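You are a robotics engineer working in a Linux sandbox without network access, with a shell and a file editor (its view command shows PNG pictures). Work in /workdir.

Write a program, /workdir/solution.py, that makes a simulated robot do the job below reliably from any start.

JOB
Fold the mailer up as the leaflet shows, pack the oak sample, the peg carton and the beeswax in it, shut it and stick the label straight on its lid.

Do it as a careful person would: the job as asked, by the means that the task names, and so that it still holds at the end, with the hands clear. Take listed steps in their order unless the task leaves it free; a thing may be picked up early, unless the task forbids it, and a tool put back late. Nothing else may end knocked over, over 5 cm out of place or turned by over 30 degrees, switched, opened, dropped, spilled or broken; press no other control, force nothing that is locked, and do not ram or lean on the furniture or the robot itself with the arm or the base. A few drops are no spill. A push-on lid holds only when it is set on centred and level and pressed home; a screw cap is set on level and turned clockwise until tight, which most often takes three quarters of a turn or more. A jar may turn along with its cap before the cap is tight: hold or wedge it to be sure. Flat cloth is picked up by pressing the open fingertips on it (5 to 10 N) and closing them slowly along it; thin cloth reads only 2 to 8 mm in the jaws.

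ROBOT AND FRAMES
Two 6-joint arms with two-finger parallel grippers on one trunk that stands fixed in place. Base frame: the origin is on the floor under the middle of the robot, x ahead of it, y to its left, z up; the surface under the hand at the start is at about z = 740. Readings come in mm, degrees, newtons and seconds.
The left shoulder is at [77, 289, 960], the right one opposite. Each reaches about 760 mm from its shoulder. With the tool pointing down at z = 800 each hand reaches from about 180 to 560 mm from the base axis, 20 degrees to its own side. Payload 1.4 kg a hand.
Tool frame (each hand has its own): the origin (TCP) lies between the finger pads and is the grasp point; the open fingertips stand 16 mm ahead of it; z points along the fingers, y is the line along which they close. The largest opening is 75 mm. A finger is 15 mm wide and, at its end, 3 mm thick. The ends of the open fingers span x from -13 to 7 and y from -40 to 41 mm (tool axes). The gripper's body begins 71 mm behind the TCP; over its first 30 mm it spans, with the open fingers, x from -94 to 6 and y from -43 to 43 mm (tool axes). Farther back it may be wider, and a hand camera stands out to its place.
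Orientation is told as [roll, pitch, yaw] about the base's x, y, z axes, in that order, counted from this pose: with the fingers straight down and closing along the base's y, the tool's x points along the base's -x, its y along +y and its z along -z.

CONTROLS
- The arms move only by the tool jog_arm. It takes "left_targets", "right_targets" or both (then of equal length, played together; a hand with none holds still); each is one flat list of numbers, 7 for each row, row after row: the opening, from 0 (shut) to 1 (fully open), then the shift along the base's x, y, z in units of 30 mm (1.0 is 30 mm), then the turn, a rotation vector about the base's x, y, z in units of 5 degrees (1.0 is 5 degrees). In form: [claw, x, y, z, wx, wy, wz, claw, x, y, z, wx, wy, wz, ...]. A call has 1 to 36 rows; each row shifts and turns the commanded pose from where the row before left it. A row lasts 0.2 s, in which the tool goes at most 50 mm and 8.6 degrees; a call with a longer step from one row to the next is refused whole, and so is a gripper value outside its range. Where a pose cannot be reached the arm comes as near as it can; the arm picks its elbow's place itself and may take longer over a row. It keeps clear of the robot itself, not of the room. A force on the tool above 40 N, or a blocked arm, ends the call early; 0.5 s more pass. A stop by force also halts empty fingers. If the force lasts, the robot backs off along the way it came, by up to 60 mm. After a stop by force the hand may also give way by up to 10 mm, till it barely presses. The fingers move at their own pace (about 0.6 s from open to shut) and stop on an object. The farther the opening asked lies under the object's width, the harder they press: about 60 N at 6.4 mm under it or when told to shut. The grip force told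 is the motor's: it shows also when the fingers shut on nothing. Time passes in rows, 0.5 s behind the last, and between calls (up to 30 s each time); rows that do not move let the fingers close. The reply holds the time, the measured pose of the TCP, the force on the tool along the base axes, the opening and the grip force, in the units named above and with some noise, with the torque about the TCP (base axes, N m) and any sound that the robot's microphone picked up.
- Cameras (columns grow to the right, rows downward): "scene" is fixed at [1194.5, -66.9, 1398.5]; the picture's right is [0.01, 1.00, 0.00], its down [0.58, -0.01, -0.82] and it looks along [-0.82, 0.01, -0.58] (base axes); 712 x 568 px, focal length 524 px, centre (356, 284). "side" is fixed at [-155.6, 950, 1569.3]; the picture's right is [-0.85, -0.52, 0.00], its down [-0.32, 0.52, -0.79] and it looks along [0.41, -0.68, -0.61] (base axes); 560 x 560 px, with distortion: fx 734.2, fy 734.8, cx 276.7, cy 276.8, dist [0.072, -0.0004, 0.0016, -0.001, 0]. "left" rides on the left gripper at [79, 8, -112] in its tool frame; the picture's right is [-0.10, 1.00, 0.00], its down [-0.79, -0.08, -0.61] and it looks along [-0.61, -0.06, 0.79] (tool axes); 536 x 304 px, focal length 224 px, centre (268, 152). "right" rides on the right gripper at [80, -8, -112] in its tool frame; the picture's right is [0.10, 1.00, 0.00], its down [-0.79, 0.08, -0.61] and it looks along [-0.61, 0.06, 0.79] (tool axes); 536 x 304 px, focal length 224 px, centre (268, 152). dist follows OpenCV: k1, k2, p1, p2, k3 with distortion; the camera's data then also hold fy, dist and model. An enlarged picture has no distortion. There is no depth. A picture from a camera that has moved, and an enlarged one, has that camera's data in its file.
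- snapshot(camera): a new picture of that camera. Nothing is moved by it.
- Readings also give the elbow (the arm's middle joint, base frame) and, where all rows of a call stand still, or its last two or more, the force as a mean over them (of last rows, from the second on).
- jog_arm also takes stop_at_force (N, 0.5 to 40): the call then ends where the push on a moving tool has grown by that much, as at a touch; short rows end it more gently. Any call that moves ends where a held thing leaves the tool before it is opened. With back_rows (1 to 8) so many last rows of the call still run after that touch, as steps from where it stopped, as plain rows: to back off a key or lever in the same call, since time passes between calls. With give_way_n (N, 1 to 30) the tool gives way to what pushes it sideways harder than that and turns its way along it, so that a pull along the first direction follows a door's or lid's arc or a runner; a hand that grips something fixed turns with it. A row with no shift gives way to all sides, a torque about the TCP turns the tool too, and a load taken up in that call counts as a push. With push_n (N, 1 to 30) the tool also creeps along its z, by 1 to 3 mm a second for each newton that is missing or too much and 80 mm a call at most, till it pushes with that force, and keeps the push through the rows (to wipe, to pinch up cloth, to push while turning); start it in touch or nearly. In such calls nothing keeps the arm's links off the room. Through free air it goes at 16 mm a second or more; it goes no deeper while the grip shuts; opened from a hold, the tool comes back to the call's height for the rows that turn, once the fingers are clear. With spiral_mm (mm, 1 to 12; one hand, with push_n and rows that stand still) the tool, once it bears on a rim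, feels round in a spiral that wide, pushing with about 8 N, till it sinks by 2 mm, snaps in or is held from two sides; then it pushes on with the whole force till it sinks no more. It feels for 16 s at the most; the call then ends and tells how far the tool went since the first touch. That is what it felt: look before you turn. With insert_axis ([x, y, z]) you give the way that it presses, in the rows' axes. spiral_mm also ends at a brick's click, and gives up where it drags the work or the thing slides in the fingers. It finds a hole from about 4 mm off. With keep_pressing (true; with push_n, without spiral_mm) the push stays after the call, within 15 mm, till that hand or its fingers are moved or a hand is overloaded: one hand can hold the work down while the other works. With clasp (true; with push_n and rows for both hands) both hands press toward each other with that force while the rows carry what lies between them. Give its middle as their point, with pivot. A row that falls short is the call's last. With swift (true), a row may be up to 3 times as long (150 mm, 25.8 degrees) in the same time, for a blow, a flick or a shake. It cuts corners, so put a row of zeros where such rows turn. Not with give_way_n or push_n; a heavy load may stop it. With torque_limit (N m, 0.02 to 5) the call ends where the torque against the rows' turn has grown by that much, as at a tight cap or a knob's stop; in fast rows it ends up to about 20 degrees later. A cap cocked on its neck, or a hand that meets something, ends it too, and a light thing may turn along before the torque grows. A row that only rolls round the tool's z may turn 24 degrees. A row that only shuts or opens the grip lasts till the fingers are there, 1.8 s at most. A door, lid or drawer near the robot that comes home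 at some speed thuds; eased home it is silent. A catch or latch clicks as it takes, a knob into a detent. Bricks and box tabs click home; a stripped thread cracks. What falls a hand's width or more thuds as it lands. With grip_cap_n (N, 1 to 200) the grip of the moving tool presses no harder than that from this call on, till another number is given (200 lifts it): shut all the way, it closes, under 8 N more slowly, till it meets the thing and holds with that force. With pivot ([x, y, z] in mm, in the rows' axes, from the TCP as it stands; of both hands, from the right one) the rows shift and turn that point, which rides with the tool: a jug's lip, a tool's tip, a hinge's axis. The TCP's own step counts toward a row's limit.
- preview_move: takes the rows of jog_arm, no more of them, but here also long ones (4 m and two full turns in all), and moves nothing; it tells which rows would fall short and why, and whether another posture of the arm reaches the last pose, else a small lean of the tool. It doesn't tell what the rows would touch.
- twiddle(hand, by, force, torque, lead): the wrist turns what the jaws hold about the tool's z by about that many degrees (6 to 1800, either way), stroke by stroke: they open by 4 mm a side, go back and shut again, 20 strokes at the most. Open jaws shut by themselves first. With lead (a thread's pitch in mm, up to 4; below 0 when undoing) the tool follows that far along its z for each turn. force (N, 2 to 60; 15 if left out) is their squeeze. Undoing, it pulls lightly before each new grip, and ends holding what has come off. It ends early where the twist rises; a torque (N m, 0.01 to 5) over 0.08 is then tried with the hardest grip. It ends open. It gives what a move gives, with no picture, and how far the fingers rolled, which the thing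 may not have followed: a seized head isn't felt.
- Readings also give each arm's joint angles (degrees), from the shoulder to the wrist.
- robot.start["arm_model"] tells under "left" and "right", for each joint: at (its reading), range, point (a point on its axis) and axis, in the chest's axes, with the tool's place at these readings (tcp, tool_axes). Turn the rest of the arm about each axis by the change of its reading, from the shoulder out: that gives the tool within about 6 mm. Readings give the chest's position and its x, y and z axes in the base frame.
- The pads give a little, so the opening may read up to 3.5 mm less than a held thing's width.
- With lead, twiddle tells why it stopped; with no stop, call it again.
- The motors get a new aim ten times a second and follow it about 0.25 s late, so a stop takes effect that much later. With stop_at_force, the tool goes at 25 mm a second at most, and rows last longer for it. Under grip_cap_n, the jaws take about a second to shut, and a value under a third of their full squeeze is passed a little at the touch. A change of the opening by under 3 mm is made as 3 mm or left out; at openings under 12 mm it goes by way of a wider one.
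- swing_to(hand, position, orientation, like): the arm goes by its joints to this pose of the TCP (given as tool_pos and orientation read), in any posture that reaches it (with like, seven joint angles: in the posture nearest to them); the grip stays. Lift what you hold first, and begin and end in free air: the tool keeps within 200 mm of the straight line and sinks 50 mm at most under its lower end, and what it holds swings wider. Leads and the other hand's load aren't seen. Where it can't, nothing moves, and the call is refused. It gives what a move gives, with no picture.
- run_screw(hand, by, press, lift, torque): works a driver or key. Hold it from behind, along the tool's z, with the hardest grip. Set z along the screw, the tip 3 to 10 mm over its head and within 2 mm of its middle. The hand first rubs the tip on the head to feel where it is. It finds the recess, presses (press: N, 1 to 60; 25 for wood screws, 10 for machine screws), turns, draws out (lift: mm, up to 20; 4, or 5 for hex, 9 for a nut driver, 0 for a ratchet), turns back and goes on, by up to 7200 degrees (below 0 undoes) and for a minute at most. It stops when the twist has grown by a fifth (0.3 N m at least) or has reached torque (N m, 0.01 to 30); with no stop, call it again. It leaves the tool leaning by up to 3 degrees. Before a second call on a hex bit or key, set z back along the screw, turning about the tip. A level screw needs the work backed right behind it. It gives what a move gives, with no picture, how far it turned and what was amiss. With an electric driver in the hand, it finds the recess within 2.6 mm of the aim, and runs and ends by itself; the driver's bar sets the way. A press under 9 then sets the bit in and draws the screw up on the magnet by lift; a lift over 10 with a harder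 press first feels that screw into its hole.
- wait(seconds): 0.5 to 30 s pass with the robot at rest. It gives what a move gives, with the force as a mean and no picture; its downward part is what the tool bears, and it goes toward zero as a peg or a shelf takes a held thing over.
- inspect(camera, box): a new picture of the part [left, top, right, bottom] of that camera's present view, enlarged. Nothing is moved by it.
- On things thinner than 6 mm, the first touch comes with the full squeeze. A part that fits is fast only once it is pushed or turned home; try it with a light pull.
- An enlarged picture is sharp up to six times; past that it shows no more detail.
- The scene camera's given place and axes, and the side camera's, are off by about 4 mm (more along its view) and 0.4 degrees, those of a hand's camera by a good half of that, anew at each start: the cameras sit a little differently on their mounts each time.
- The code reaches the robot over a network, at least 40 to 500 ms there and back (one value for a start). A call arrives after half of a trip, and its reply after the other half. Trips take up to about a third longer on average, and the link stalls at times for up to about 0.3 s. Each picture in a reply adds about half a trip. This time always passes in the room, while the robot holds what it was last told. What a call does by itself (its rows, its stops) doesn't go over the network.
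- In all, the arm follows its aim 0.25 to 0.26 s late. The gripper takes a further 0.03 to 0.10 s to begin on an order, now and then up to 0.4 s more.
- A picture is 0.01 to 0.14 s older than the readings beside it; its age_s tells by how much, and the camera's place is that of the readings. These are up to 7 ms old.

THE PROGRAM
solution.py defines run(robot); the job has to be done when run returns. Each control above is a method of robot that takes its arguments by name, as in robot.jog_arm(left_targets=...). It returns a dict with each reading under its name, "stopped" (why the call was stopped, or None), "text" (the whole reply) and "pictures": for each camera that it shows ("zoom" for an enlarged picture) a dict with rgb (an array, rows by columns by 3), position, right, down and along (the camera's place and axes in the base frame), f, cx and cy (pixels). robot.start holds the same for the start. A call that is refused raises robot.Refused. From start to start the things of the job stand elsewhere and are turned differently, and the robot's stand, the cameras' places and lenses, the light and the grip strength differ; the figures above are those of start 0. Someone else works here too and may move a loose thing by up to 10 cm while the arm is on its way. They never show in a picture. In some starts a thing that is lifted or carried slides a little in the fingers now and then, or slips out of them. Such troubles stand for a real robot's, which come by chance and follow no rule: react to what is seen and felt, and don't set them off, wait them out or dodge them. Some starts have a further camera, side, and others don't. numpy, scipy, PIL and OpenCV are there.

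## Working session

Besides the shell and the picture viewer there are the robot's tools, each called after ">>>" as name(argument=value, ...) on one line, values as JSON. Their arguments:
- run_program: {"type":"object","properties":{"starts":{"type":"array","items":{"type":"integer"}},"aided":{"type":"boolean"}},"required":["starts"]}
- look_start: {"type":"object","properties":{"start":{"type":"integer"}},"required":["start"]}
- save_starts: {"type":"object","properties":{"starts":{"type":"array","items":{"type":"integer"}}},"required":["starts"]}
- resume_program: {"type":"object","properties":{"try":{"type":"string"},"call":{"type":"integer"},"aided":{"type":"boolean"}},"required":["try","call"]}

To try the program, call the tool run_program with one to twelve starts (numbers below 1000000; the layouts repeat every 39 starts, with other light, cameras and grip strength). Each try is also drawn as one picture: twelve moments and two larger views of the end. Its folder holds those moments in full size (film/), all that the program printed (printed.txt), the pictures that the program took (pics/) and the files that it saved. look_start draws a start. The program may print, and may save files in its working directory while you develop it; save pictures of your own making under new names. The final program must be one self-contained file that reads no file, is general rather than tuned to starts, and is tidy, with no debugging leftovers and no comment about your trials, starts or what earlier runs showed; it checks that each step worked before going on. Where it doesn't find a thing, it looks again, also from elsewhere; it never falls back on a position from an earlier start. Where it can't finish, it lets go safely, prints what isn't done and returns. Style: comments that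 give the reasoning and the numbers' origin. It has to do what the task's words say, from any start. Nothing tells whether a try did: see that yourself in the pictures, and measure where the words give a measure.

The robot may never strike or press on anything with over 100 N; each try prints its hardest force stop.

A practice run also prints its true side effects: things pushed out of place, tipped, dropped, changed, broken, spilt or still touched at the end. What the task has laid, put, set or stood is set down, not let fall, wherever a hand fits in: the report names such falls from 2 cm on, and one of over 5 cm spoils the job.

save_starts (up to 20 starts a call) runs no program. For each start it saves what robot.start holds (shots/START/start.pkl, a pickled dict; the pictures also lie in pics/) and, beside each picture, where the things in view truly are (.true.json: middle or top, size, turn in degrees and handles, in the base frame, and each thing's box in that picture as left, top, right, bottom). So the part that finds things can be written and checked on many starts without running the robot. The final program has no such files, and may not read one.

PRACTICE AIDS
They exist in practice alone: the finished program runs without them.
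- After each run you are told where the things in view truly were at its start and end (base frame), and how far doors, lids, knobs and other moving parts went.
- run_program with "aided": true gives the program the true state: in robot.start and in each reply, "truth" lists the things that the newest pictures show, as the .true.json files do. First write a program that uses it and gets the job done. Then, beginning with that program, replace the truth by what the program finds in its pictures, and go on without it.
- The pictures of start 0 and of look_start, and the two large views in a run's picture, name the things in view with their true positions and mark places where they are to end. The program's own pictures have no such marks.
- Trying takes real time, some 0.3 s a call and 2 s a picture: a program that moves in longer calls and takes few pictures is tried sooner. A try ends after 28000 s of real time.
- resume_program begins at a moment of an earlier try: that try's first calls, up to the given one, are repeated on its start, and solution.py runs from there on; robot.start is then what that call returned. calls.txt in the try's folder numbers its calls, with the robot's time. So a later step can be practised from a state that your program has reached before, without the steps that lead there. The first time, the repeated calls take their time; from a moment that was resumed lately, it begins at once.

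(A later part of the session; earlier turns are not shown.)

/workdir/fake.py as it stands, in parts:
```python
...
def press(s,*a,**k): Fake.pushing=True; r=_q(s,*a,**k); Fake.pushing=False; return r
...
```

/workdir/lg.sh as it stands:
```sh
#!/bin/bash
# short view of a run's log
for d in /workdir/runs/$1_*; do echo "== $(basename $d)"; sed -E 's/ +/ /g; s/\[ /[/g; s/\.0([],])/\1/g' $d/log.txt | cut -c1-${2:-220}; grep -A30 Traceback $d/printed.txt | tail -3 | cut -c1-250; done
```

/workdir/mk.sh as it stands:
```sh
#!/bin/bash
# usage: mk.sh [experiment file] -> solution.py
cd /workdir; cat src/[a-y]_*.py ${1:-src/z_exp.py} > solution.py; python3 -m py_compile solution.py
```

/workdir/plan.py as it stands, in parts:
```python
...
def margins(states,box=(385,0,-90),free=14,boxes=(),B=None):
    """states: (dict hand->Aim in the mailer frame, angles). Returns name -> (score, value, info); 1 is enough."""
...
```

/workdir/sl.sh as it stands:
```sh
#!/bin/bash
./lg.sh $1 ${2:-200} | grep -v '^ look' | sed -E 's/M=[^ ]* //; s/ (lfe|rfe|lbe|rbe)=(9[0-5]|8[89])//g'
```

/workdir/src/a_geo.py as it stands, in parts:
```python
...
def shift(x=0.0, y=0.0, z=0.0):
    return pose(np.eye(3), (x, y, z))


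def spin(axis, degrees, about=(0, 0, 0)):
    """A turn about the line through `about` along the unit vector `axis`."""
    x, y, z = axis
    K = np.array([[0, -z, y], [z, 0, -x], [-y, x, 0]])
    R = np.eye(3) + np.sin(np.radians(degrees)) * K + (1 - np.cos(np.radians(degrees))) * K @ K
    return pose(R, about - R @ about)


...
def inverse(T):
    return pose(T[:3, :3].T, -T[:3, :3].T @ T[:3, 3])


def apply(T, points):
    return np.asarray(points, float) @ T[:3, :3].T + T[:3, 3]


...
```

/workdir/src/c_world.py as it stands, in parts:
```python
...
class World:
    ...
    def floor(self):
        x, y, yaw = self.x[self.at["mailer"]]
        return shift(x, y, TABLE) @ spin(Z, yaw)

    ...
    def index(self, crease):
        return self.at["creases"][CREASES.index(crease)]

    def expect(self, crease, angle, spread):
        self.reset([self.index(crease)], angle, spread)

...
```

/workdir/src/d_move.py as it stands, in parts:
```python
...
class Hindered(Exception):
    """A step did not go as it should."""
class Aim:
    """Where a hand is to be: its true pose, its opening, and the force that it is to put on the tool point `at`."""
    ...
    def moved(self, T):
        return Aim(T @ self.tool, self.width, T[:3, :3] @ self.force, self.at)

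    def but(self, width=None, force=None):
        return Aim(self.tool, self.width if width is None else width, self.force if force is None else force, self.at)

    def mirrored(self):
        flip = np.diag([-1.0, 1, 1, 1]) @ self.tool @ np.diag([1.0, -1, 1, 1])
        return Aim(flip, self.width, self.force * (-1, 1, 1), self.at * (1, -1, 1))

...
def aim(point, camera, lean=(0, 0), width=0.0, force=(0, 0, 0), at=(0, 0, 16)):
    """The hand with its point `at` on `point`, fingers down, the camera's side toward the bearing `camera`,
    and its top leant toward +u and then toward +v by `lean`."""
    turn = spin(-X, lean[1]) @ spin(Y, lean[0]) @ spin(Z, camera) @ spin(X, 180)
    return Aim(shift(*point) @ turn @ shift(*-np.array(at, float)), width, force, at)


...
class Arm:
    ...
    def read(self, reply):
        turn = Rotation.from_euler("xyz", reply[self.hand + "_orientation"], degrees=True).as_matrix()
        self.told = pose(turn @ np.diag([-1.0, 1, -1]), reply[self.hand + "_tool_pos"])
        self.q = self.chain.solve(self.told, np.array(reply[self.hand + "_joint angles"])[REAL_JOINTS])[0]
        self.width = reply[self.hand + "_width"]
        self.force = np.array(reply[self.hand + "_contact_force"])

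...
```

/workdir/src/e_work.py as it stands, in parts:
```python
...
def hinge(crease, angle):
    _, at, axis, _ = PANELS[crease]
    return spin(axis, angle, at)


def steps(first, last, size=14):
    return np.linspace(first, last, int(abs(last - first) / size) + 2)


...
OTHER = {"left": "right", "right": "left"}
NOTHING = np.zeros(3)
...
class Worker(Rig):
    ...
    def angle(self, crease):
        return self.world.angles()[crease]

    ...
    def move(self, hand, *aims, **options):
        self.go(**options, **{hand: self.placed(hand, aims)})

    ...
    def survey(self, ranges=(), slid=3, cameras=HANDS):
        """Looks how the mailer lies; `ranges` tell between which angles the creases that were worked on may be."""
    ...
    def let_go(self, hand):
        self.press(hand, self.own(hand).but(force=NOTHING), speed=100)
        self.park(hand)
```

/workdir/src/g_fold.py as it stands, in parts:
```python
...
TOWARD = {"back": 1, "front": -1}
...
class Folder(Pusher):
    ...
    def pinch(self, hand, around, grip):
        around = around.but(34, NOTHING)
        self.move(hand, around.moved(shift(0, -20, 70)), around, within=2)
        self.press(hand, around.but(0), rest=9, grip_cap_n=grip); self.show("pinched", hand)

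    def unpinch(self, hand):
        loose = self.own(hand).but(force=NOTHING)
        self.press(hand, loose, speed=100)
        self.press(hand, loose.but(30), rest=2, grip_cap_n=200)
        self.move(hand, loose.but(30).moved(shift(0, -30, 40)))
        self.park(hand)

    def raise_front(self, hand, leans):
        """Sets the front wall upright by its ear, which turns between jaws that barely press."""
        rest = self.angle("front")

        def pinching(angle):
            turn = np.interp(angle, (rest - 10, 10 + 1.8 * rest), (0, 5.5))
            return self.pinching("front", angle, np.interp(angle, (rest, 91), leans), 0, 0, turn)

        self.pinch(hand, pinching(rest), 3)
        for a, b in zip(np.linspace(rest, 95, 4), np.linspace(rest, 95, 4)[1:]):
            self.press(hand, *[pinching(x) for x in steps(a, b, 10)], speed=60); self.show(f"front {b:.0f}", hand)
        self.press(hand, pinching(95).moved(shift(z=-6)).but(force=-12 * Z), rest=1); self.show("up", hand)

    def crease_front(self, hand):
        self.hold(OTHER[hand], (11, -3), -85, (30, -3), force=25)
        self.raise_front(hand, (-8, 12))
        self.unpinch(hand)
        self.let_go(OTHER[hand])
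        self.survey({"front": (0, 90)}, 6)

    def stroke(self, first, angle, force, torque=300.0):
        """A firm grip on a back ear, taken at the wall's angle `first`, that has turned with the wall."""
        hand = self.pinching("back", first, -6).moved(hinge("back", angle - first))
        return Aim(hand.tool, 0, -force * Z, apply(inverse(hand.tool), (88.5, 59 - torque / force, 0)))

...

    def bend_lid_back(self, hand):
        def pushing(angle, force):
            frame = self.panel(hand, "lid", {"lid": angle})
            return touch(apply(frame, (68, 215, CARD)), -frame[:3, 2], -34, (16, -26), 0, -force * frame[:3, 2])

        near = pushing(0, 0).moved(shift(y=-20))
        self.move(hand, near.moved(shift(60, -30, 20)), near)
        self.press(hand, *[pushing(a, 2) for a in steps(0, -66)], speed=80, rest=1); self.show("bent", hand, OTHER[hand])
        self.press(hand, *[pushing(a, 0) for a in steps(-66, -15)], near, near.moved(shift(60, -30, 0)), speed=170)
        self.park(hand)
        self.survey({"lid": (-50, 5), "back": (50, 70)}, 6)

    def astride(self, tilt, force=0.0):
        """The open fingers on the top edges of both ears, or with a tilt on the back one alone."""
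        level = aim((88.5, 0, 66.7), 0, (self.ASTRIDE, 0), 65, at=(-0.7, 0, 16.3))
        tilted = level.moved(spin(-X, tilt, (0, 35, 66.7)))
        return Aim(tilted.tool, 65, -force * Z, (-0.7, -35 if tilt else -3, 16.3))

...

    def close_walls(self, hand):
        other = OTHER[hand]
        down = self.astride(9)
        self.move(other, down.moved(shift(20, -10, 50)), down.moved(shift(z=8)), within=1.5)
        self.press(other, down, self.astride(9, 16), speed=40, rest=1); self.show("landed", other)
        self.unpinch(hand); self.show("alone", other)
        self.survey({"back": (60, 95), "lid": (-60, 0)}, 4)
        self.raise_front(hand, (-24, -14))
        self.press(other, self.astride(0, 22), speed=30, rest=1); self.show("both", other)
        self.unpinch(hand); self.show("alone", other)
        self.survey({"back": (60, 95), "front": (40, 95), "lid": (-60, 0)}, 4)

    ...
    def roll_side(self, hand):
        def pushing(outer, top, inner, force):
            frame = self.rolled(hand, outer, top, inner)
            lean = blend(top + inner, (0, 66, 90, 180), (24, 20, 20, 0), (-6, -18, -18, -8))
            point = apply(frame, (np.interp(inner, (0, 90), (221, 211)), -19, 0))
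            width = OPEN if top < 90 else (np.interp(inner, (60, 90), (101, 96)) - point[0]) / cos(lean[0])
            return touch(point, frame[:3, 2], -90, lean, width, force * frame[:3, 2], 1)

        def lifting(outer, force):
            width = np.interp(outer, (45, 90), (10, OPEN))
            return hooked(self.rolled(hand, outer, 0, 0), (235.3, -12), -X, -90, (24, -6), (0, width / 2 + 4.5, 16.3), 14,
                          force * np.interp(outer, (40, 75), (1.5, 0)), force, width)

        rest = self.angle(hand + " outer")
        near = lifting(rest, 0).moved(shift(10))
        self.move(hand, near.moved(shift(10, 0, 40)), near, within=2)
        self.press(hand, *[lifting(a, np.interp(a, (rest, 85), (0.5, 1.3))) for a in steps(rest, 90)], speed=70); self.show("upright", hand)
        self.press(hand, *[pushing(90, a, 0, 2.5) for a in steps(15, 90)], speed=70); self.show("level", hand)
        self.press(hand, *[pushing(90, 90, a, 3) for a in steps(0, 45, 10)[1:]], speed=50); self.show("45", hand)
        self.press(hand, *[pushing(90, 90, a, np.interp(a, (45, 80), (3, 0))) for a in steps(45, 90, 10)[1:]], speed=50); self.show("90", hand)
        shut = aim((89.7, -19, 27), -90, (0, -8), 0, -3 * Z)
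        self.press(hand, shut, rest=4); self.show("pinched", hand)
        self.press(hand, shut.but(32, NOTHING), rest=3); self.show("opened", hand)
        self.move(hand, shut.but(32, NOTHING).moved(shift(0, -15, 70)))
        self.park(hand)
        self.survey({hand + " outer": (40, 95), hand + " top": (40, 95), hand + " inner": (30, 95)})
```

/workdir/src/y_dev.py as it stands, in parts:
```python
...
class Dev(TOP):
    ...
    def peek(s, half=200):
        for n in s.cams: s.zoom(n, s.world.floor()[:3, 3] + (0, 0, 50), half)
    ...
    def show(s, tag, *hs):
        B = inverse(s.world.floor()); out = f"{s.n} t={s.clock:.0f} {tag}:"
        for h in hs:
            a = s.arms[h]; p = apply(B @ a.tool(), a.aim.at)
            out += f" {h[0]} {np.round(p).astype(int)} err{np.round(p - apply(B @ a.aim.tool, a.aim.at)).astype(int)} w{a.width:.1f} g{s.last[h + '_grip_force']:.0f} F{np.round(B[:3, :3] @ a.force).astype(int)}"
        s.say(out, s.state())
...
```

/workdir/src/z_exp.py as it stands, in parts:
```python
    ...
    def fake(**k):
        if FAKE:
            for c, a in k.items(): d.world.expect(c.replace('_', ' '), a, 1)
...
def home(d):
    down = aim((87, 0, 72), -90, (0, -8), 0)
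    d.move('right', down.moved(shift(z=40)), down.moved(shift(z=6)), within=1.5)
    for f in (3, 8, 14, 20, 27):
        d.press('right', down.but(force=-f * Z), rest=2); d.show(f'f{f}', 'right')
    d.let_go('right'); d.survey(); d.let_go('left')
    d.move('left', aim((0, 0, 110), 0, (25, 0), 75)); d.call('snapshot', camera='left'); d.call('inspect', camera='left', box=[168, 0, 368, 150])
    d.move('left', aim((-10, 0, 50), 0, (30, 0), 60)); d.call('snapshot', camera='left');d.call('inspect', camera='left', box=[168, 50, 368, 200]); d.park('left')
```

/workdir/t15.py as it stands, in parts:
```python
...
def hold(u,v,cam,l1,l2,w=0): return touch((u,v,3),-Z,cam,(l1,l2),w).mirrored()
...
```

View /workdir/tmp/m2.png

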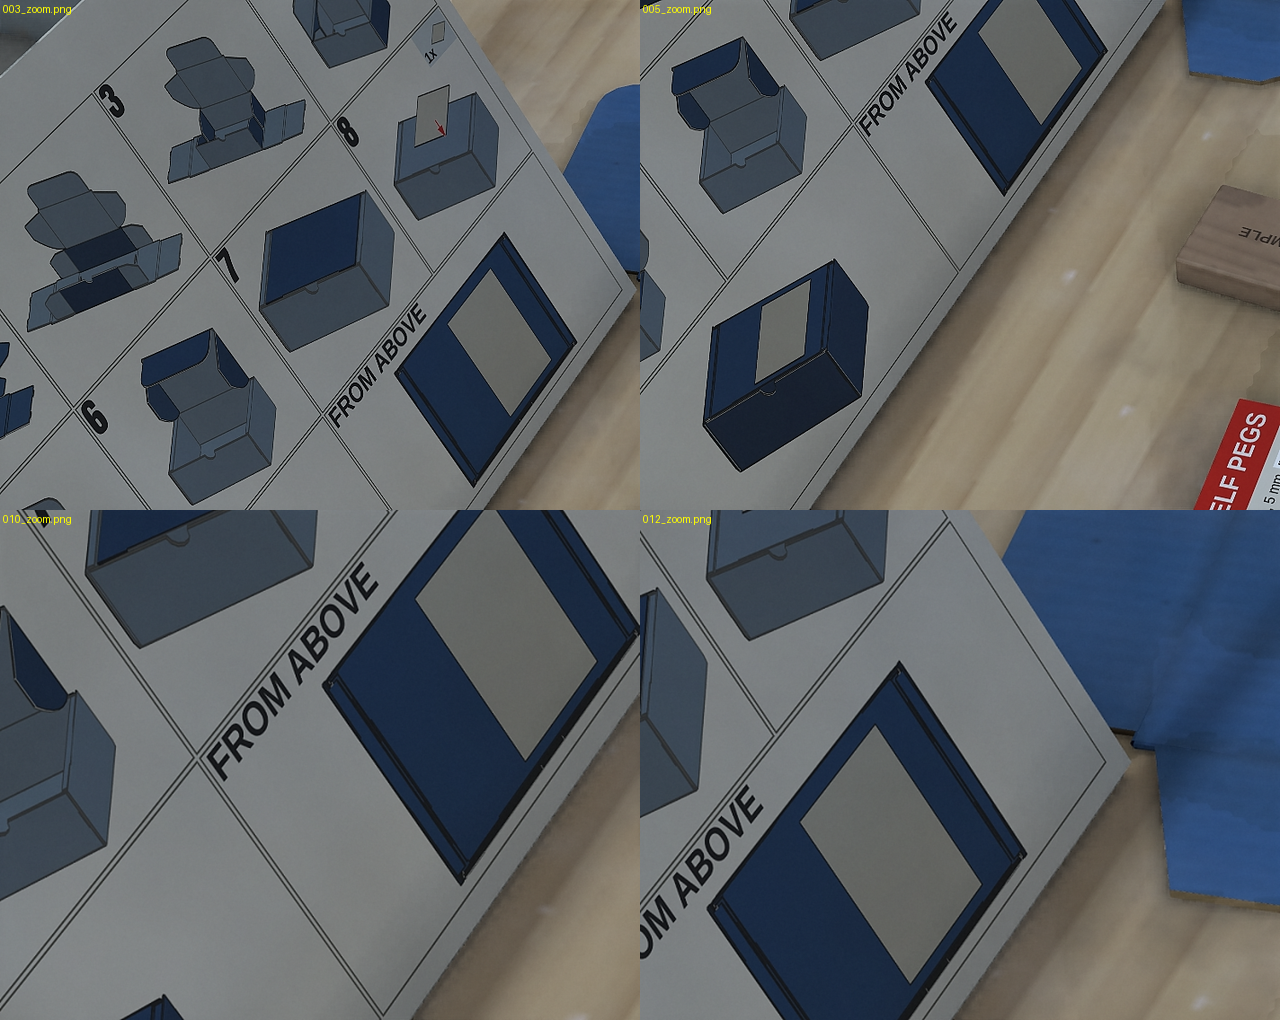

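```bash
cd /workdir
cat > t19.py <<'E'
from plan import *
print(CH['right'].limits.T)
E4={f'{s} {e} ear':93 for s in('left','right') for e in('front','back')}; E4.update({'left outer':19,'right outer':19})
def ast(l): return aim((88.5,0,66.7),0,(l,0),65,at=(-.7,0,16.3)).mirrored()
for up in (0,1):
  for a in ((0,20,40,65,95) if not up else (40,65,91)):
    for box in ((385,-30,-90),(385,70,-90),(405,20,-90)):
        ok=[]
        for lean in range(-60,45,3):
            an={**E4,'front':a}; 
            if up: an.update(back=91,lid=-33)
            R=aim(apply(hinge('front',a),(88.5,-106,44.5)),-90,(0,lean),0,at=(0,0,10))
            m=margins([({'right':R,**({'left':ast(20)} if up else {})},an)],box,free=45)
            m={k:v for k,v in m.items() if k[0]!='l' and not (k=='r card' and 'front ear' in v[2])}
            k=min(m,key=lambda k:m[k][0]); ok.append((lean,m[k][0],k+' '+m[k][2][3:]))
        g=[i for i,o in enumerate(ok) if o[1]>.7]
        print(up,a,box[:2],(ok[g[0]][0],ok[g[-1]][0],ok[max(g[0]-1,0)][2],'|',ok[min(g[-1]+1,len(ok)-1)][2]) if g else max(ok,key=lambda o:o[1]))
E
python3 t19.py
```

```text
[[-148.  -88.    2.  -88.    2. -118.]
 [ 173.  118.  175.   88.  178.  118.]]
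0 0 (385, -30) (-6, 42, 'r bar palm', '|', 'r joint j4=80')
0 0 (385, 70) (-6, 36, 'r bar palm', '|', 'r joint j4=86')
0 0 (405, 20) (-12, 36, 'r bar palm', '|', 'r joint j4=85')
0 20 (385, -30) (-15, 39, 'r bar palm', '|', 'r joint j4=86')
0 20 (385, 70) (-15, 30, 'r bar palm', '|', 'r joint j4=84')
0 20 (405, 20) (-21, 30, 'r bar palm', '|', 'r joint j4=84')
0 40 (385, -30) (-21, 33, 'r bar palm', '|', 'r joint j4=84')
0 40 (385, 70) (-21, 24, 'r bar palm', '|', 'r joint j4=83')
0 40 (405, 20) (-39, 27, 'r bar palm', '|', 'r joint j4=86')
0 65 (385, -30) (-48, 27, 'r bar w4', '|', 'r joint j4=83')
0 65 (385, 70) (-51, 21, 'r bar w4', '|', 'r joint j4=86')
0 65 (405, 20) (-60, 21, 'r bar w4', '|', 'r joint j4=84')
0 95 (385, -30) (-42, 18, 'r card finger[  7.   0. -36.] front', '|', 'r card finger[-81.   2. -38.] right back ear')
0 95 (385, 70) (-42, 18, 'r card finger[  7.   0. -36.] front', '|', 'r joint j4=88')
0 95 (405, 20) (-42, 18, 'r card finger[  7.   0. -36.] front', '|', 'r joint j4=85')
1 40 (385, -30) (-21, 15, 'r bar palm', '|', 'r card w4[-70.   0.   0.] tuck')
1 40 (385, 70) (-21, 18, 'r bar palm', '|', 'r card w4[-70.   0.   0.] tuck')
1 40 (405, 20) (-39, 15, 'r bar palm', '|', 'r card w4[-70.   0.   0.] tuck')
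1 65 (385, -30) (-48, 9, 'r bar w4', '|', 'r card w4[-70.   0.   0.] tuck')
1 65 (385, 70) (-51, 9, 'r bar w4', '|', 'r card finger[-98.   0. -49.] right wing')
1 65 (405, 20) (-60, 9, 'r bar w4', '|', 'r card w4[-70.   0.   0.] tuck')
1 91 (385, -30) (-45, -6, 'r card finger[  7.   0. -36.] front', '|', 'r card finger[-98.   0. -49.] right wing')
1 91 (385, 70) (-45, -6, 'r card finger[  7.   0. -36.] front', '|', 'r card finger[-98.   0. -49.] right wing')
1 91 (405, 20) (-45, -6, 'r card finger[  7.   0. -36.] front', '|', 'r card finger[-98.   0. -49.] right wing')
```

```bash
cd /workdir; python3 - <<'E'
s=open('src/g_fold.py').read()
a=s.index('    def crease_front'); b=s.index('    def bend_lid_back')
s=s[:a]+'''    def stroke(self, hand, wall, last, lean):
        """Turns a wall on to `last` degrees by a firm grip on its ear, taken with the given lean, and keeps hold of it.
        The hand turns with the wall and presses down beside the crease, so that the blank needs no other hold."""
        first, s = self.angle(wall), TOWARD[wall]

        def turned(angle, force, torque=300.0):
            tool = self.pinching(wall, first, lean).moved(hinge(wall, angle - first)).tool
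            return Aim(tool, 0, -force * Z, apply(inverse(tool), (88.5, s * (59 - torque / force), 0)))

        self.pinch(hand, self.pinching(wall, first, lean), 200)
        if self.arms[OTHER[hand]].aim.width == 0:
            self.press(hand, turned(first, 4, 150), speed=60)
            self.unpinch(OTHER[hand])
        self.press(hand, *[turned(a, np.interp(a, (30, 90), (4, 10))) for a in steps(first, last, 8)[1:]], speed=50, rest=1)
        self.show(f"{wall} {last}", hand)
        self.world.expect(wall, last - 1, 2)
        self.survey({wall: (last - 15, last + 5)}, 8)

    def crease_front(self):
        self.stroke("right", "front", 33, -5)
        self.stroke("left", "front", 70, -16)
        self.stroke("right", "front", 94, -20)
        self.unpinch("right")
        self.world.expect("front", 45, 4)
        self.survey({"front": (20, 70)}, 6)

'''+s[b:]
a=s.index('    def raise_front'); b=s.index('    def stroke')
s=s[:a]+'''    def raise_front(self, hand):
        """Sets the front wall upright by its ear. The lid leaves no room to turn the hand with it, so the ear turns
        between jaws that barely press."""
        rest = self.angle("front")

        def pinching(angle):
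            turn = np.interp(angle, (rest - 10, 10 + 1.8 * rest), (0, 5.5))
            return self.pinching("front", angle, np.interp(angle, (rest, 91), (-24, -12)), 0, 0, turn)

        self.pinch(hand, pinching(rest), 4)
        self.press(hand, *[pinching(a) for a in steps(rest, 95, 10)], speed=60); self.show("front", hand)
        self.press(hand, pinching(95).moved(shift(z=-6)).but(force=-12 * Z), rest=1); self.show("up", hand)

'''+s[b:]
s=s.replace("self.raise_front(hand, (-24, -14))","self.raise_front(hand)")
a=s.index('    def astride'); b=s.index('    def close_walls')
s=s[:a]+'''    def astride(self, tilt, force=0.0, height=66.7):
        """The open fingers on the top edges of both ears, or with a tilt on the back one alone."""
        level = aim((88.5, 0, height), 0, (20, 0), 65, at=(-0.7, 0, 16.3))
        tilted = level.moved(spin(-X, tilt, (0, 35, height)))
        return Aim(tilted.tool, 65, -force * Z, (-0.7, -35 if tilt else -3, 16.3))

'''+s[b:]
s=s.replace('''        rest = self.angle(hand + " outer")
        near = lifting(rest, 0).moved(shift(10))''','''        rest = self.angle(hand + " outer")
        near = lifting(rest, 0).moved(shift(8))''')
a=s.index('''        self.move(hand, shut.but(32, NOTHING).moved(shift(0, -15, 70)))''')
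s=s[:a]+'''        self.move(hand, shut.but(32, NOTHING).moved(shift(0, -15, 70)))
        for crease in ("outer", "top", "inner"):
            self.world.expect(f"{hand} {crease}", 90, 0.5)
        self.survey((), 3)
        on = self.astride(0, 0, 72)
        self.move(hand, on.moved(shift(z=25)), on.moved(shift(z=7)), within=1.5)
        self.press(hand, on, self.astride(0, 18, 72), speed=40, rest=2); self.show("home", hand)
'''
open('src/g_fold.py','w').write(s)
s=open('src/z_exp.py').read()
a=s.index("            ('front',")
s=s[:a]+'''            ('front', lambda: d.crease_front()),
            ('back1', lambda: d.stroke('right', 'back', 32, -6)),
            ('back2', lambda: d.stroke('left', 'back', 63, -6)),
            ('lid', lambda: (d.bend_lid_back('right'), fake(lid=-33))),
            ('back3', lambda: d.stroke('right', 'back', 94, -6)),
            ('walls', lambda: (d.close_walls('right'), fake(front=91))),
            ('rroll', lambda: d.roll_side('right')),
            ('lroll', lambda: (d.let_go('left'), d.survey(), d.roll_side('left'))),
            ('free', lambda: (d.let_go('left'), d.let_go('right'), d.survey(), d.peek())),
            ]
'''
open('src/z_exp.py','w').write(s)
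E
./mk.sh; V=34 python3 fake.py 34
```

```text
start 34 cpu 11.1 245 t=413 home: l [-115  -37  
   148 ['right joint -9 j4 [34. 43. 70. 88. 75. 31.]'] < 149 t=248 front 70
   158 ['left joint -2 j4 [27. 41. 70. 88. 80. 25.]'] < 159 t=266 front 94
```

```bash
cd /workdir; python3 - <<'E'
s=open('src/g_fold.py').read()
a=s.index('''        on = self.astride(0, 0, 72)''')
s=s[:a]+'''        down = aim((87, 0, 72), -90, (0, -8), 0)
        self.move(hand, down.moved(shift(z=25)), down.moved(shift(z=7)), within=1.5)
        self.press(hand, down.but(force=-13 * Z), speed=30, rest=2); self.show("home", hand)
        self.let_go(hand)

    def hold_side(self, hand):
        on = self.astride(0, 0, 73)
        self.move(hand, on.moved(shift(z=35)), on.moved(shift(z=7)), within=2)
        self.press(hand, on, self.astride(0, 20, 73), speed=60); self.show("holds", hand)
'''
s=s.replace('''        self.move(hand, loose.but(30).moved(shift(0, -30, 40)))
''','''        tip = apply(loose.tool, (0, 0, 16))
        away = max(np.degrees(np.arcsin(-loose.tool[1, 2])), 0)
        self.move(hand, loose.but(30).moved(shift(0, -30, 40) @ spin(X, away, tip)))
''')
open('src/g_fold.py','w').write(s)
s=open('src/z_exp.py').read()
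s=s.replace("(d.let_go('left'), d.survey(), d.roll_side('left'))","(d.let_go('left'), d.survey(), d.hold_side('right'), d.roll_side('left'))").replace("(d.let_go('left'), d.let_go('right'), d.survey(), d.peek())","(d.let_go('right'), d.survey(), d.peek())")
open('src/z_exp.py','w').write(s)
E
./mk.sh; V=34 python3 fake.py 34
```

```text
start 34 cpu 7.9 249 t=417 home: l [-99 -18  43
   147 ['gap 18 (0.5) #3 w4-w4'] < 149 t=248 front 70
   148 ['gap 22 (0.6) #0 w4-w4'] < 149 t=248 front 70
   158 ['gap 21 (0.6) #2 finger-w4'] < 159 t=266 front 94
```

>>> resume_program(try="runs/041_start37", call=265, aided=true)

```text
start 37: the program ran to its end; ended at 573 s after 127 calls; force stops 1, the hardest at 58 N; side effects: care box right inner is still touched; picture: runs/044_start37/film.png
truly, at the start (base frame, mm): mailer middle [343.0, -45.0, 741.0], turned -116.0 degrees; oak sample middle [519.0, 358.0, 748.0], turned 151.0 degrees; mailer inside top [346.0, -47.0, 743.0], turned -116.0 degrees; peg carton middle [386.0, 349.0, 748.0], turned -138.0 degrees; beeswax middle [224.0, 333.0, 748.0], turned -176.0 degrees; label middle [269.0, -366.0, 815.0], turned -113.0 degrees; mailer front wall middle [258.0, -5.0, 741.0], turned to 0.0 degrees (shut 90.0, open 0.0); mailer left front ear middle [310.0, 99.0, 741.0], turned to -0.0 degrees (shut 90.0, open 0.0); mailer left inner wall middle [430.0, 138.0, 741.0], turned to 0.0 degrees (shut 90.0, open 0.0); mailer right front ear middle [209.0, -110.0, 741.0], turned to -0.0 degrees (shut 90.0, open 0.0); mailer left wall top middle [414.0, 104.0, 741.0], turned to 0.0 degrees (shut 90.0, open 0.0); mailer right outer wall middle [287.0, -161.0, 741.0], turned to -0.0 degrees (shut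 90.0, open 0.0); mailer left outer wall middle [398.0, 70.0, 741.0], turned to -0.0 degrees (shut 90.0, open 0.0); mailer right wall top middle [271.0, -195.0, 741.0], turned to 0.0 degrees (shut 90.0, open 0.0); mailer back wall middle [427.0, -86.0, 741.0], turned to -0.0 degrees (shut 90.0, open 0.0); mailer right back ear middle [375.0, -190.0, 741.0], turned to 0.0 degrees (shut 90.0, open 0.0)
truly, at the end (base frame, mm): mailer middle [408.0, 48.0, 741.0], turned -93.0 degrees; oak sample middle [519.0, 358.0, 748.0], turned 151.0 degrees; mailer inside top [412.0, 48.0, 743.0], turned -93.0 degrees; peg carton middle [386.0, 349.0, 748.0], turned -138.0 degrees; beeswax middle [224.0, 333.0, 748.0], turned -176.0 degrees; label middle [269.0, -366.0, 815.0], turned -113.0 degrees; mailer right inner wall middle [402.0, -91.0, 806.0], turned to 42.5 degrees (shut 90.0, open 0.0); mailer right wall top middle [402.0, -108.0, 775.0], turned to 54.6 degrees (shut 90.0, open 0.0); mailer left inner wall middle [417.0, 246.0, 773.0], turned to 0.1 degrees (shut 90.0, open 0.0); mailer right outer wall middle [403.0, -77.0, 756.0], turned to 25.4 degrees (shut 90.0, open 0.0); mailer left wall top middle [415.0, 211.0, 762.0], turned to 0.4 degrees (shut 90.0, open 0.0); mailer right front ear middle [344.0, -47.0, 783.0], turned to 71.9 degrees (shut 90.0, open 0.0); mailer left outer wall middle [414.0, 174.0, 751.0], turned to 16.5 degrees (shut 90.0, open 0.0); mailer left front ear middle [353.0, 140.0, 784.0], turned to 91.2 degrees (shut 90.0, open 0.0); mailer right back ear middle [471.0, -44.0, 783.0], turned to 91.3 degrees (shut 90.0, open 0.0); mailer left back ear middle [478.0, 133.0, 783.0], turned to 94.5 degrees (shut 90.0, open 0.0)
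truly, parts that move: mailer front wall turns from 90 (shut) to 0 (open) degrees: 0 at the start, -1.4 to 92.3 on the way, 52.2 at the end; mailer left front ear turns from 90 (shut) to 0 (open) degrees: -0 at the start, -0 to 172 on the way, 91.2 at the end; mailer left inner wall turns from 90 (shut) to 0 (open) degrees: 0 at the start, -2.6 to 8.1 on the way, 0.1 at the end; mailer right front ear turns from 90 (shut) to 0 (open) degrees: -0 at the start, -0 to 172 on the way, 71.9 at the end; mailer left wall top turns from 90 (shut) to 0 (open) degrees: 0 at the start, -3 to 8.8 on the way, 0.4 at the end; mailer right outer wall turns from 90 (shut) to 0 (open) degrees: -0 at the start, -5.7 to 90.3 on the way, 25.4 at the end; mailer left outer wall turns from 90 (shut) to 0 (open) degrees: -0 at the start, -4 to 48.4 on the way, 16.5 at the end; mailer right wall top turns from 90 (shut) to 0 (open) degrees: 0 at the start, -1.5 to 98.2 on the way, 54.6 at the end
Traceback (most recent call last):
  File "solution.py", line 1301, in run
    step(); d.checkpoint(name)
    ~~~~^^
  File "solution.py", line 1336, in <lambda>
    ('lroll', lambda: (d.let_go('left'), d.survey(), d.hold_side('right'), d.roll_side('left'))),
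                                                                           ~~~~~~~~~~~^^^^^^^^
  File "solution.py", line 1201, in roll_side
    self.press(hand, *[lifting(a, np.interp(a, (rest, 85), (0.5, 1.3))) for a in steps(rest, 90)], speed=70); self.show("upright", hand)
    ~~~~~~~~~~^^^^^^^^^^^^^^^^^^^^^^^^^^^^^^^^^^^^^^^^^^^^^^^^^^^^^^^^^^^^^^^^^^^^^^^^^^^^^^^^^^^^^^^^^^^^^^
  File "solution.py", line 816, in press
    return self.play({hand: self.placed(hand, aims)}, speed, rest, **options)
           ~~~~~~~~~^^^^^^^^^^^^^^^^^^^^^^^^^^^^^^^^^^^^^^^^^^^^^^^^^^^^^^^^^
  File "solution.py", line 731, in play
    raise Hindered(reply["stopped"] or "a pose was out of reach")
<run_path>.Hindered: stopped in row 5 (right hand): the force on the tool passed its limit at 58 N (the readings are from after the stop); the commanded pose is now the measured one
```

```bash
cd /workdir; ./sl.sh 044
```

```text
== 044_start37
resumed /workdir/ckpt/37_lo_359.3.pkl 359.3
267 t=366 pinched: r [90 -106 44] err[1 0 -1] w2.1 g56 F[0 -1 3] row=18 low=20 lbe=96
268 t=369 front 33: r [90 7 -2] err[2 -4 -2] w2.1 g56 F[2 -6 5] row=18 fw=33 low=20
272 t=376 pinched: l [-90 -75 61] err[-1 0 -2] w1.9 g55 F[0 -1 1] row=18 fw=33 low=20
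278 t=389 front 70: l [-90 -22 -2] err[-2 -1 -2] w1.9 g56 F[-3 -5 8] low=20 fw=70 row=18 lbe=96
284 t=399 pinched: r [90 -35 60] err[1 0 0] w2.2 g56 F[2 -2 2] low=20 row=18 fw=70 lbe=96
290 t=409 front 94: r [91 -30 0] err[2 -1 0] w2.1 g56 F[3 -7 9] row=18 fw=92 low=20
== front done at call 299 t=419
302 t=427 pinched: r [89 106 44] err[0 0 -1] w1.9 g56 F[2 0 2] row=18 low=20
303 t=430 back 32: r [90 -12 0] err[1 1 0] w1.9 g56 F[-3 7 1] row=18 bw=32 low=20
== back1 done at call 306 t=432
309 t=440 pinched: l [-89 76 62] err[-1 1 -1] w1.9 g56 F[2 7 0] row=17 low=20 bw=32
315 t=451 back 63: l [-90 20 -1] err[-2 2 -1] w1.9 g56 F[1 6 4] low=20 bw=62
== back2 done at call 318 t=453
320 t=458 bent: r [67 177 66] err[-1 0 1] w0.0 g43 F[0 2 4] l [-89 21 0] err[0 2 0] w1.9 g56 F[0 5 4] li=-64 low=20 bw=62
== lid done at call 325 t=465
329 t=474 pinched: r [89 44 64] err[1 1 1] w2.1 g56 F[0 -1 0] low=20 row=17 bw=62
335 t=485 back 94: r [89 28 1] err[1 -1 1] w2.1 g56 F[-1 6 8] row=17 bw=92 low=20
== back3 done at call 338 t=487
343 t=494 landed: l [-91 33 65] err[-2 -2 -1] w64.3 g0 F[-1 -3 16] row=17 low=20
347 t=502 alone: l [-91 33 65] err[-2 -2 -1] w64.3 g0 F[-1 -4 16] low=20 bw=92 row=17
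352 t=510 pinched: r [89 -57 64] err[0 0 -1] w3.0 g4 F[1 -2 3] low=20 row=17 fw=49
353 t=512 front: r [91 -9 43] err[3 3 -2] w3.0 g4 F[4 -11 5] row=17 low=20 fw=86
354 t=513 up: r [90 -12 40] err[2 0 1] w3.1 g4 F[2 -2 14] row=17 low=20 fw=85
355 t=515 both: l [-91 -1 66] err[-3 -4 0] w64.3 g0 F[1 4 20] row=17 low=20 fw=86
359 t=522 alone: l [-91 2 66] err[-2 -1 -1] w64.2 g0 F[1 3 20] low=20 bw=89 fw=88
== walls done at call 362 t=524
364 t=531 upright: r [93 -14 131] err[-2 -2 1] w74.8 g0 F[3 -5 1] riw=6 rwt=7 low=20 row=84
365 t=534 level: r [37 -16 72] err[2 3 -4] w71.0 g0 F[1 2 4] rwt=85 riw=12 row=90 low=20 fw=89
366 t=536 45: r [56 -18 38] err[7 1 -3] w49.4 g0 F[3 -5 3] row=89 riw=44 rwt=98 low=20 fw=89
367 t=538 90: r [76 -17 35] err[-6 2 7] w19.5 g56 F[4 -2 4] riw=77 row=89 rwt=89 low=20 fw=89
368 t=540 pinched: r [85 -19 34] err[-5 0 7] w19.1 g54 F[6 -5 8] riw=78 row=89 rwt=88 low=20 fw=89
369 t=541 opened: r [81 -17 35] err[-8 2 8] w32.2 g0 F[0 -1 2] riw=66 row=88 rwt=85 low=20 fw=89
375 t=548 home: r [88 -1 74] err[1 -1 2] w0.0 g42 F[-1 3 17] riw=55 rwt=63 row=50 low=20
== rroll done at call 378 t=553
387 t=564 holds: r [93 0 76] err[4 -3 3] w65.1 g2 F[1 -1 30] riw=43 rwt=68 row=47 low=19 fw=51
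 392 ['stopped in row 5 (right hand): the force on the tool passed its limit at 58 N (the readings are from after the stop); the commanded pose is now the measured one', ('stops so far', '1, the harde
    raise Hindered(reply["stopped"] or "a pose was out of reach")
<run_path>.Hindered: stopped in row 5 (right hand): the force on the tool passed its limit at 58 N (the readings are from after the stop); the commanded pose is now the measured one
```

```bash
cd /workdir; python3 - <<'E'
s=open('src/g_fold.py').read()
a=s.index('''        self.press(hand, *[pushing(90, 90, a, np.interp(a, (45, 80), (3, 0)))''')
b=s.index('''        for crease in ("outer", "top", "inner"):''')
s=s[:a]+'''        self.press(hand, *[pushing(90, 90, a, np.interp(a, (45, 80), (3, 0))) for a in steps(45, 72, 10)[1:]], speed=50); self.show("72", hand)
        # The tabs scrape on the floor. Rolling the squeezing hand outward draws the inner wall up by the 2 mm they need.
        for lean, grip in ((0, 15), (8, 15), (14, 25), (8, 40)):
            self.press(hand, aim((88.5, -19, 29), -90, (lean, -8), 0, -3 * Z), rest=4, grip_cap_n=grip); self.show(f"pinched {lean}", hand)
        shut = aim((89.7, -19, 29), -90, (0, -8), 32)
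        self.press(hand, shut, rest=3, grip_cap_n=200); self.show("opened", hand)
        self.move(hand, shut.moved(shift(0, -15, 70)))
'''+s[b:]
open('src/g_fold.py','w').write(s)
E
./mk.sh
```

```text
(no output)
```

>>> resume_program(try="runs/044_start37", call=362, aided=true)

```text
start 37: the program ran to its end; ended at 585 s after 35 calls; force stops 0; side effects: care box right inner is still touched; care box left side is still touched; care box left inner is still touched; picture: runs/045_start37/film.png
truly, at the start (base frame, mm): mailer middle [343.0, -45.0, 741.0], turned -116.0 degrees; oak sample middle [519.0, 358.0, 748.0], turned 151.0 degrees; mailer inside top [346.0, -47.0, 743.0], turned -116.0 degrees; peg carton middle [386.0, 349.0, 748.0], turned -138.0 degrees; beeswax middle [224.0, 333.0, 748.0], turned -176.0 degrees; label middle [269.0, -366.0, 815.0], turned -113.0 degrees; mailer front wall middle [258.0, -5.0, 741.0], turned to 0.0 degrees (shut 90.0, open 0.0); mailer left front ear middle [310.0, 99.0, 741.0], turned to -0.0 degrees (shut 90.0, open 0.0); mailer left inner wall middle [430.0, 138.0, 741.0], turned to 0.0 degrees (shut 90.0, open 0.0); mailer right front ear middle [209.0, -110.0, 741.0], turned to -0.0 degrees (shut 90.0, open 0.0); mailer left wall top middle [414.0, 104.0, 741.0], turned to 0.0 degrees (shut 90.0, open 0.0); mailer right outer wall middle [287.0, -161.0, 741.0], turned to -0.0 degrees (shut 90.0, open 0.0); mailer left outer wall middle [398.0, 70.0, 741.0], turned to -0.0 degrees (shut 90.0, open 0.0); mailer right wall top middle [271.0, -195.0, 741.0], turned to 0.0 degrees (shut 90.0, open 0.0); mailer back wall middle [427.0, -86.0, 741.0], turned to -0.0 degrees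 (shut 90.0, open 0.0); mailer right back ear middle [375.0, -190.0, 741.0], turned to 0.0 degrees (shut 90.0, open 0.0)
truly, at the end (base frame, mm): mailer middle [406.0, 13.0, 741.0], turned -90.0 degrees; oak sample middle [519.0, 358.0, 748.0], turned 151.0 degrees; mailer inside top [410.0, 13.0, 743.0], turned -90.0 degrees; peg carton middle [386.0, 349.0, 748.0], turned -138.0 degrees; beeswax middle [224.0, 333.0, 748.0], turned -176.0 degrees; label middle [269.0, -366.0, 815.0], turned -113.0 degrees; mailer right inner wall middle [406.0, -98.0, 806.0], turned to 49.3 degrees (shut 90.0, open 0.0); mailer left wall top middle [405.0, 97.0, 808.0], turned to 129.4 degrees (shut 90.0, open 0.0); mailer left outer wall middle [405.0, 103.0, 776.0], turned to 95.9 degrees (shut 90.0, open 0.0); mailer left inner wall middle [406.0, 77.0, 776.0], turned to 13.2 degrees (shut 90.0, open 0.0); mailer left front ear middle [330.0, 77.0, 771.0], turned to 169.0 degrees (shut 90.0, open 0.0); mailer right wall top middle [407.0, -131.0, 790.0], turned to 68.3 degrees (shut 90.0, open 0.0); mailer right front ear middle [348.0, -73.0, 784.0], turned to 98.7 degrees (shut 90.0, open 0.0); mailer right outer wall middle [407.0, -106.0, 764.0], turned to 41.0 degrees (shut 90.0, open 0.0); mailer front wall middle [326.0, 13.0, 768.0], turned to 52.0 degrees (shut 90.0, open 0.0); mailer left back ear middle [478.0, 101.0, 781.0], turned to 96.7 degrees (shut 90.0, open 0.0)
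truly, parts that move: mailer front wall turns from 90 (shut) to 0 (open) degrees: 0 at the start, -0.1 to 92.3 on the way, 52 at the end; mailer left front ear turns from 90 (shut) to 0 (open) degrees: -0 at the start, -0 to 169 on the way, 169 at the end; mailer left inner wall turns from 90 (shut) to 0 (open) degrees: 0 at the start, 0 to 13.3 on the way, 13.2 at the end; mailer right front ear turns from 90 (shut) to 0 (open) degrees: -0 at the start, -0 to 103 on the way, 98.7 at the end; mailer left wall top turns from 90 (shut) to 0 (open) degrees: 0 at the start, 0 to 129.4 on the way, 129.4 at the end; mailer right outer wall turns from 90 (shut) to 0 (open) degrees: -0 at the start, -0 to 90.3 on the way, 41 at the end; mailer left outer wall turns from 90 (shut) to 0 (open) degrees: -0 at the start, -0 to 109.9 on the way, 95.9 at the end; mailer right wall top turns from 90 (shut) to 0 (open) degrees: 0 at the start, 0 to 98.3 on the way, 68.3 at the end
Traceback (most recent call last):
  File "solution.py", line 1303, in run
    step(); d.checkpoint(name)
    ~~~~^^
  File "solution.py", line 1338, in <lambda>
    ('lroll', lambda: (d.let_go('left'), d.survey(), d.hold_side('right'), d.roll_side('left'))),
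                                                                           ~~~~~~~~~~~^^^^^^^^
  File "solution.py", line 1204, in roll_side
    self.press(hand, *[pushing(90, 90, a, np.interp(a, (45, 80), (3, 0))) for a in steps(45, 72, 10)[1:]], speed=50); self.show("72", hand)
    ~~~~~~~~~~^^^^^^^^^^^^^^^^^^^^^^^^^^^^^^^^^^^^^^^^^^^^^^^^^^^^^^^^^^^^^^^^^^^^^^^^^^^^^^^^^^^^^^^^^^^^^^^^^^^^^^
  File "solution.py", line 816, in press
    return self.play({hand: self.placed(hand, aims)}, speed, rest, **options)
           ~~~~~~~~~^^^^^^^^^^^^^^^^^^^^^^^^^^^^^^^^^^^^^^^^^^^^^^^^^^^^^^^^^
  File "solution.py", line 731, in play
    raise Hindered(reply["stopped"] or "a pose was out of reach")
<run_path>.Hindered: stopped in row 3 (left hand): the held thing left the tool; the commanded pose is now the measured one
```

```bash
cd /workdir; ./sl.sh 045
```

```text
== 045_start37
resumed /workdir/ckpt/37_walls_523.8.pkl 523.8
364 t=531 upright: r [92 -13 132] err[-3 -1 2] w74.8 g0 F[2 -4 1] riw=7 rwt=7 low=20 row=84
365 t=534 level: r [37 -17 72] err[3 2 -3] w70.8 g0 F[0 1 4] rwt=85 riw=12 row=90 low=20 fw=89
366 t=536 45: r [55 -19 39] err[5 0 -2] w49.2 g0 F[2 -2 3] row=89 riw=43 rwt=98 low=20 fw=89
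367 t=537 72: r [66 -18 33] err[-3 1 2] w27.8 g0 F[5 -6 2] riw=58 row=89 rwt=98 low=20 fw=89
368 t=539 pinched 0: r [84 -19 31] err[-4 0 2] w22.3 g14 F[5 -4 5] riw=65 row=89 rwt=97 low=20 fw=89
369 t=541 pinched 8: r [85 -19 30] err[-3 0 1] w20.8 g14 F[-3 2 4] row=89 riw=73 rwt=91 low=20 fw=89
370 t=543 pinched 14: r [87 -19 30] err[-2 0 1] w17.6 g21 F[-5 3 3] row=89 riw=92 rwt=78 low=20
371 t=545 pinched 8: r [87 -19 31] err[-2 0 2] w16.1 g30 F[3 -4 6] row=89 riw=92 rwt=78 low=20 fw=89
372 t=547 opened: r [88 -21 29] err[-2 -2 0] w31.9 g1 F[3 -4 1] row=89 riw=87 rwt=77 low=20 fw=89
380 t=555 home: r [88 -1 74] err[1 -1 2] w0.0 g43 F[-1 -1 15] riw=58 rwt=60 row=50 low=20
== rroll done at call 383 t=561
392 t=571 holds: r [91 -2 77] err[3 -5 4] w65.0 g0 F[2 -6 30] riw=46 rwt=68 rfe=100 row=48 low=19 fw=51
394 t=578 upright: l [-94 -17 128] err[1 -5 -2] w74.7 g0 F[-3 -6 0] riw=43 rwt=72 rfe=103 liw=4 lwt=5 row=47 low=86 fw=52
395 t=581 level: l [-32 -21 75] err[3 -2 0] w71.0 g0 F[0 -1 4] lwt=54 riw=43 liw=13 lfe=130 low=109 rwt=74 rfe=98 row=41 fw=52
396 t=583 45: l [-42 -19 45] err[8 0 4] w50.2 g2 F[0 -3 4] riw=43 lwt=98 low=110 lfe=149 liw=12 rwt=74 rfe=98 row=40 fw=52
 397 ['stopped in row 3 (left hand): the held thing left the tool; the commanded pose is now the measured one', ('stopped in row 3 (left hand)', 'the held thing left the tool; the commanded pose is no
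    raise Hindered(reply["stopped"] or "a pose was out of reach")
<run_path>.Hindered: stopped in row 3 (left hand): the held thing left the tool; the commanded pose is now the measured one
```

```bash
cd /workdir; python3 - <<'E'
s=open('src/g_fold.py').read()
s=s.replace('''        for lean, grip in ((0, 15), (8, 15), (14, 25), (8, 40)):
            self.press(hand, aim((88.5, -19, 29), -90, (lean, -8), 0, -3 * Z), rest=4, grip_cap_n=grip); self.show(f"pinched {lean}", hand)
''','''        for lean, grip in ((0, 18), (12, 22), (14, 200), (22, 200), (4, 200), (24, 200)):
            self.press(hand, aim((88.5, -19, 29), -90, (lean, -8), 0, -3 * Z), rest=4, grip_cap_n=grip); self.show(f"pinched {lean}", hand)
            if self.arms[hand].width < 11:
                break
        else:
            raise Hindered(f"the {hand} inner wall did not go down")
''')
s=s.replace('''        shut = aim((89.7, -19, 29), -90, (0, -8), 32)
''','''        shut = aim((89.7, -19, 29), -90, (0, -8), 32)
        self.press(hand, shut.but(0), speed=100)
''')
open('src/g_fold.py','w').write(s)
E
./mk.sh
```

```text
(no output)
```

>>> resume_program(try="runs/044_start37", call=362, aided=true)

```text
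start 37: the program ran to its end; ended at 551 s after 12 calls; force stops 0; side effects: care box left front ear is still touched; care box left back ear is still touched; care box right side is still touched; care box right roll is still touched; care box right inner is still touched; picture: runs/046_start37/film.png
truly, at the start (base frame, mm): mailer middle [343.0, -45.0, 741.0], turned -116.0 degrees; oak sample middle [519.0, 358.0, 748.0], turned 151.0 degrees; mailer inside top [346.0, -47.0, 743.0], turned -116.0 degrees; peg carton middle [386.0, 349.0, 748.0], turned -138.0 degrees; beeswax middle [224.0, 333.0, 748.0], turned -176.0 degrees; label middle [269.0, -366.0, 815.0], turned -113.0 degrees; mailer front wall middle [258.0, -5.0, 741.0], turned to 0.0 degrees (shut 90.0, open 0.0); mailer left front ear middle [310.0, 99.0, 741.0], turned to -0.0 degrees (shut 90.0, open 0.0); mailer left inner wall middle [430.0, 138.0, 741.0], turned to 0.0 degrees (shut 90.0, open 0.0); mailer right front ear middle [209.0, -110.0, 741.0], turned to -0.0 degrees (shut 90.0, open 0.0); mailer left wall top middle [414.0, 104.0, 741.0], turned to 0.0 degrees (shut 90.0, open 0.0); mailer right outer wall middle [287.0, -161.0, 741.0], turned to -0.0 degrees (shut 90.0, open 0.0); mailer left outer wall middle [398.0, 70.0, 741.0], turned to -0.0 degrees (shut 90.0, open 0.0); mailer right wall top middle [271.0, -195.0, 741.0], turned to 0.0 degrees (shut 90.0, open 0.0); mailer back wall middle [427.0, -86.0, 741.0], turned to -0.0 degrees (shut 90.0, open 0.0); mailer right back ear middle [375.0, -190.0, 741.0], turned to 0.0 degrees (shut 90.0, open 0.0)
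truly, at the end (base frame, mm): mailer middle [392.0, 7.0, 741.0], turned -90.0 degrees; oak sample middle [519.0, 358.0, 748.0], turned 151.0 degrees; mailer inside top [396.0, 7.0, 743.0], turned -90.0 degrees; peg carton middle [386.0, 349.0, 748.0], turned -138.0 degrees; beeswax middle [224.0, 333.0, 748.0], turned -176.0 degrees; label middle [269.0, -366.0, 815.0], turned -113.0 degrees; mailer right front ear middle [359.0, -83.0, 775.0], turned to 89.9 degrees (shut 90.0, open 0.0); mailer right inner wall middle [393.0, -73.0, 784.0], turned to 131.9 degrees (shut 90.0, open 0.0); mailer right outer wall middle [393.0, -86.0, 776.0], turned to 90.3 degrees (shut 90.0, open 0.0); mailer right wall top middle [393.0, -84.0, 814.0], turned to 31.0 degrees (shut 90.0, open 0.0); mailer right back ear middle [426.0, -83.0, 775.0], turned to 89.9 degrees (shut 90.0, open 0.0); mailer left back ear middle [425.0, 97.0, 775.0], turned to 89.6 degrees (shut 90.0, open 0.0); mailer left front ear middle [359.0, 96.0, 775.0], turned to 90.2 degrees (shut 90.0, open 0.0); mailer left outer wall middle [392.0, 133.0, 753.0], turned to 19.6 degrees (shut 90.0, open 0.0); mailer left wall top middle [392.0, 168.0, 766.0], turned to 1.1 degrees (shut 90.0, open 0.0); mailer left lid wing middle [484.0, 115.0, 859.0], turned to 1.2 degrees (shut 90.0, open 0.0)
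truly, parts that move: mailer front wall turns from 90 (shut) to 0 (open) degrees: 0 at the start, 0 to 88.8 on the way, 88.8 at the end; mailer left front ear turns from 90 (shut) to 0 (open) degrees: -0 at the start, -0 to 91 on the way, 90.2 at the end; mailer left inner wall turns from 90 (shut) to 0 (open) degrees: 0 at the start, 0 to 1.1 on the way, 1.1 at the end; mailer right front ear turns from 90 (shut) to 0 (open) degrees: -0 at the start, -0 to 90.1 on the way, 89.9 at the end; mailer left wall top turns from 90 (shut) to 0 (open) degrees: 0 at the start, 0 to 1.1 on the way, 1.1 at the end; mailer right outer wall turns from 90 (shut) to 0 (open) degrees: -0 at the start, -0 to 90.3 on the way, 90.3 at the end; mailer left outer wall turns from 90 (shut) to 0 (open) degrees: -0 at the start, -0 to 19.6 on the way, 19.6 at the end; mailer right wall top turns from 90 (shut) to 0 (open) degrees: 0 at the start, 0 to 98.3 on the way, 31 at the end
Traceback (most recent call last):
  File "solution.py", line 1308, in run
    step(); d.checkpoint(name)
    ~~~~^^
  File "solution.py", line 1342, in <lambda>
    ('rroll', lambda: d.roll_side('right')),
                      ~~~~~~~~~~~^^^^^^^^^
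  File "solution.py", line 1211, in roll_side
    raise Hindered(f"the {hand} inner wall did not go down")
<run_path>.Hindered: the right inner wall did not go down
```

```bash
cd /workdir; ./sl.sh 046
```

```text
== 046_start37
resumed /workdir/ckpt/37_walls_523.8.pkl 523.8
365 t=532 upright: r [91 -12 132] err[-4 0 3] w74.8 g0 F[2 -3 2] riw=7 rwt=7 low=20 row=85
366 t=535 level: r [37 -17 72] err[3 2 -3] w71.0 g0 F[1 1 3] rwt=86 riw=12 row=90 low=20 fw=89
367 t=537 45: r [55 -18 39] err[5 1 -1] w49.4 g0 F[3 -2 4] row=89 riw=42 rwt=98 low=20 fw=89
368 t=538 72: r [66 -18 33] err[-3 1 3] w27.8 g1 F[3 -4 3] riw=58 row=89 rwt=98 low=20 fw=89
369 t=540 pinched 0: r [84 -18 31] err[-4 1 2] w22.2 g16 F[4 -3 5] riw=65 row=89 rwt=97 low=20 fw=89
370 t=542 pinched 12: r [87 -18 32] err[-1 1 3] w16.3 g21 F[-3 2 3] row=89 riw=93 rwt=78 low=20
371 t=544 pinched 14: r [88 -18 32] err[-1 1 3] w15.8 g56 F[-7 5 4] row=89 riw=97 rwt=75 low=20
372 t=546 pinched 22: r [87 -18 33] err[-1 1 4] w19.9 g56 F[-11 5 7] row=89 riw=106 rwt=61 low=20
373 t=549 pinched 4: r [89 -18 33] err[0 1 4] w12.2 g41 F[4 -3 5] riw=103 row=90 rwt=71 low=20
374 t=551 pinched 24: r [86 -18 35] err[-2 1 6] w20.2 g56 F[-11 4 9] riw=132 row=90 rwt=31 low=20
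    raise Hindered(f"the {hand} inner wall did not go down")
<run_path>.Hindered: the right inner wall did not go down
```

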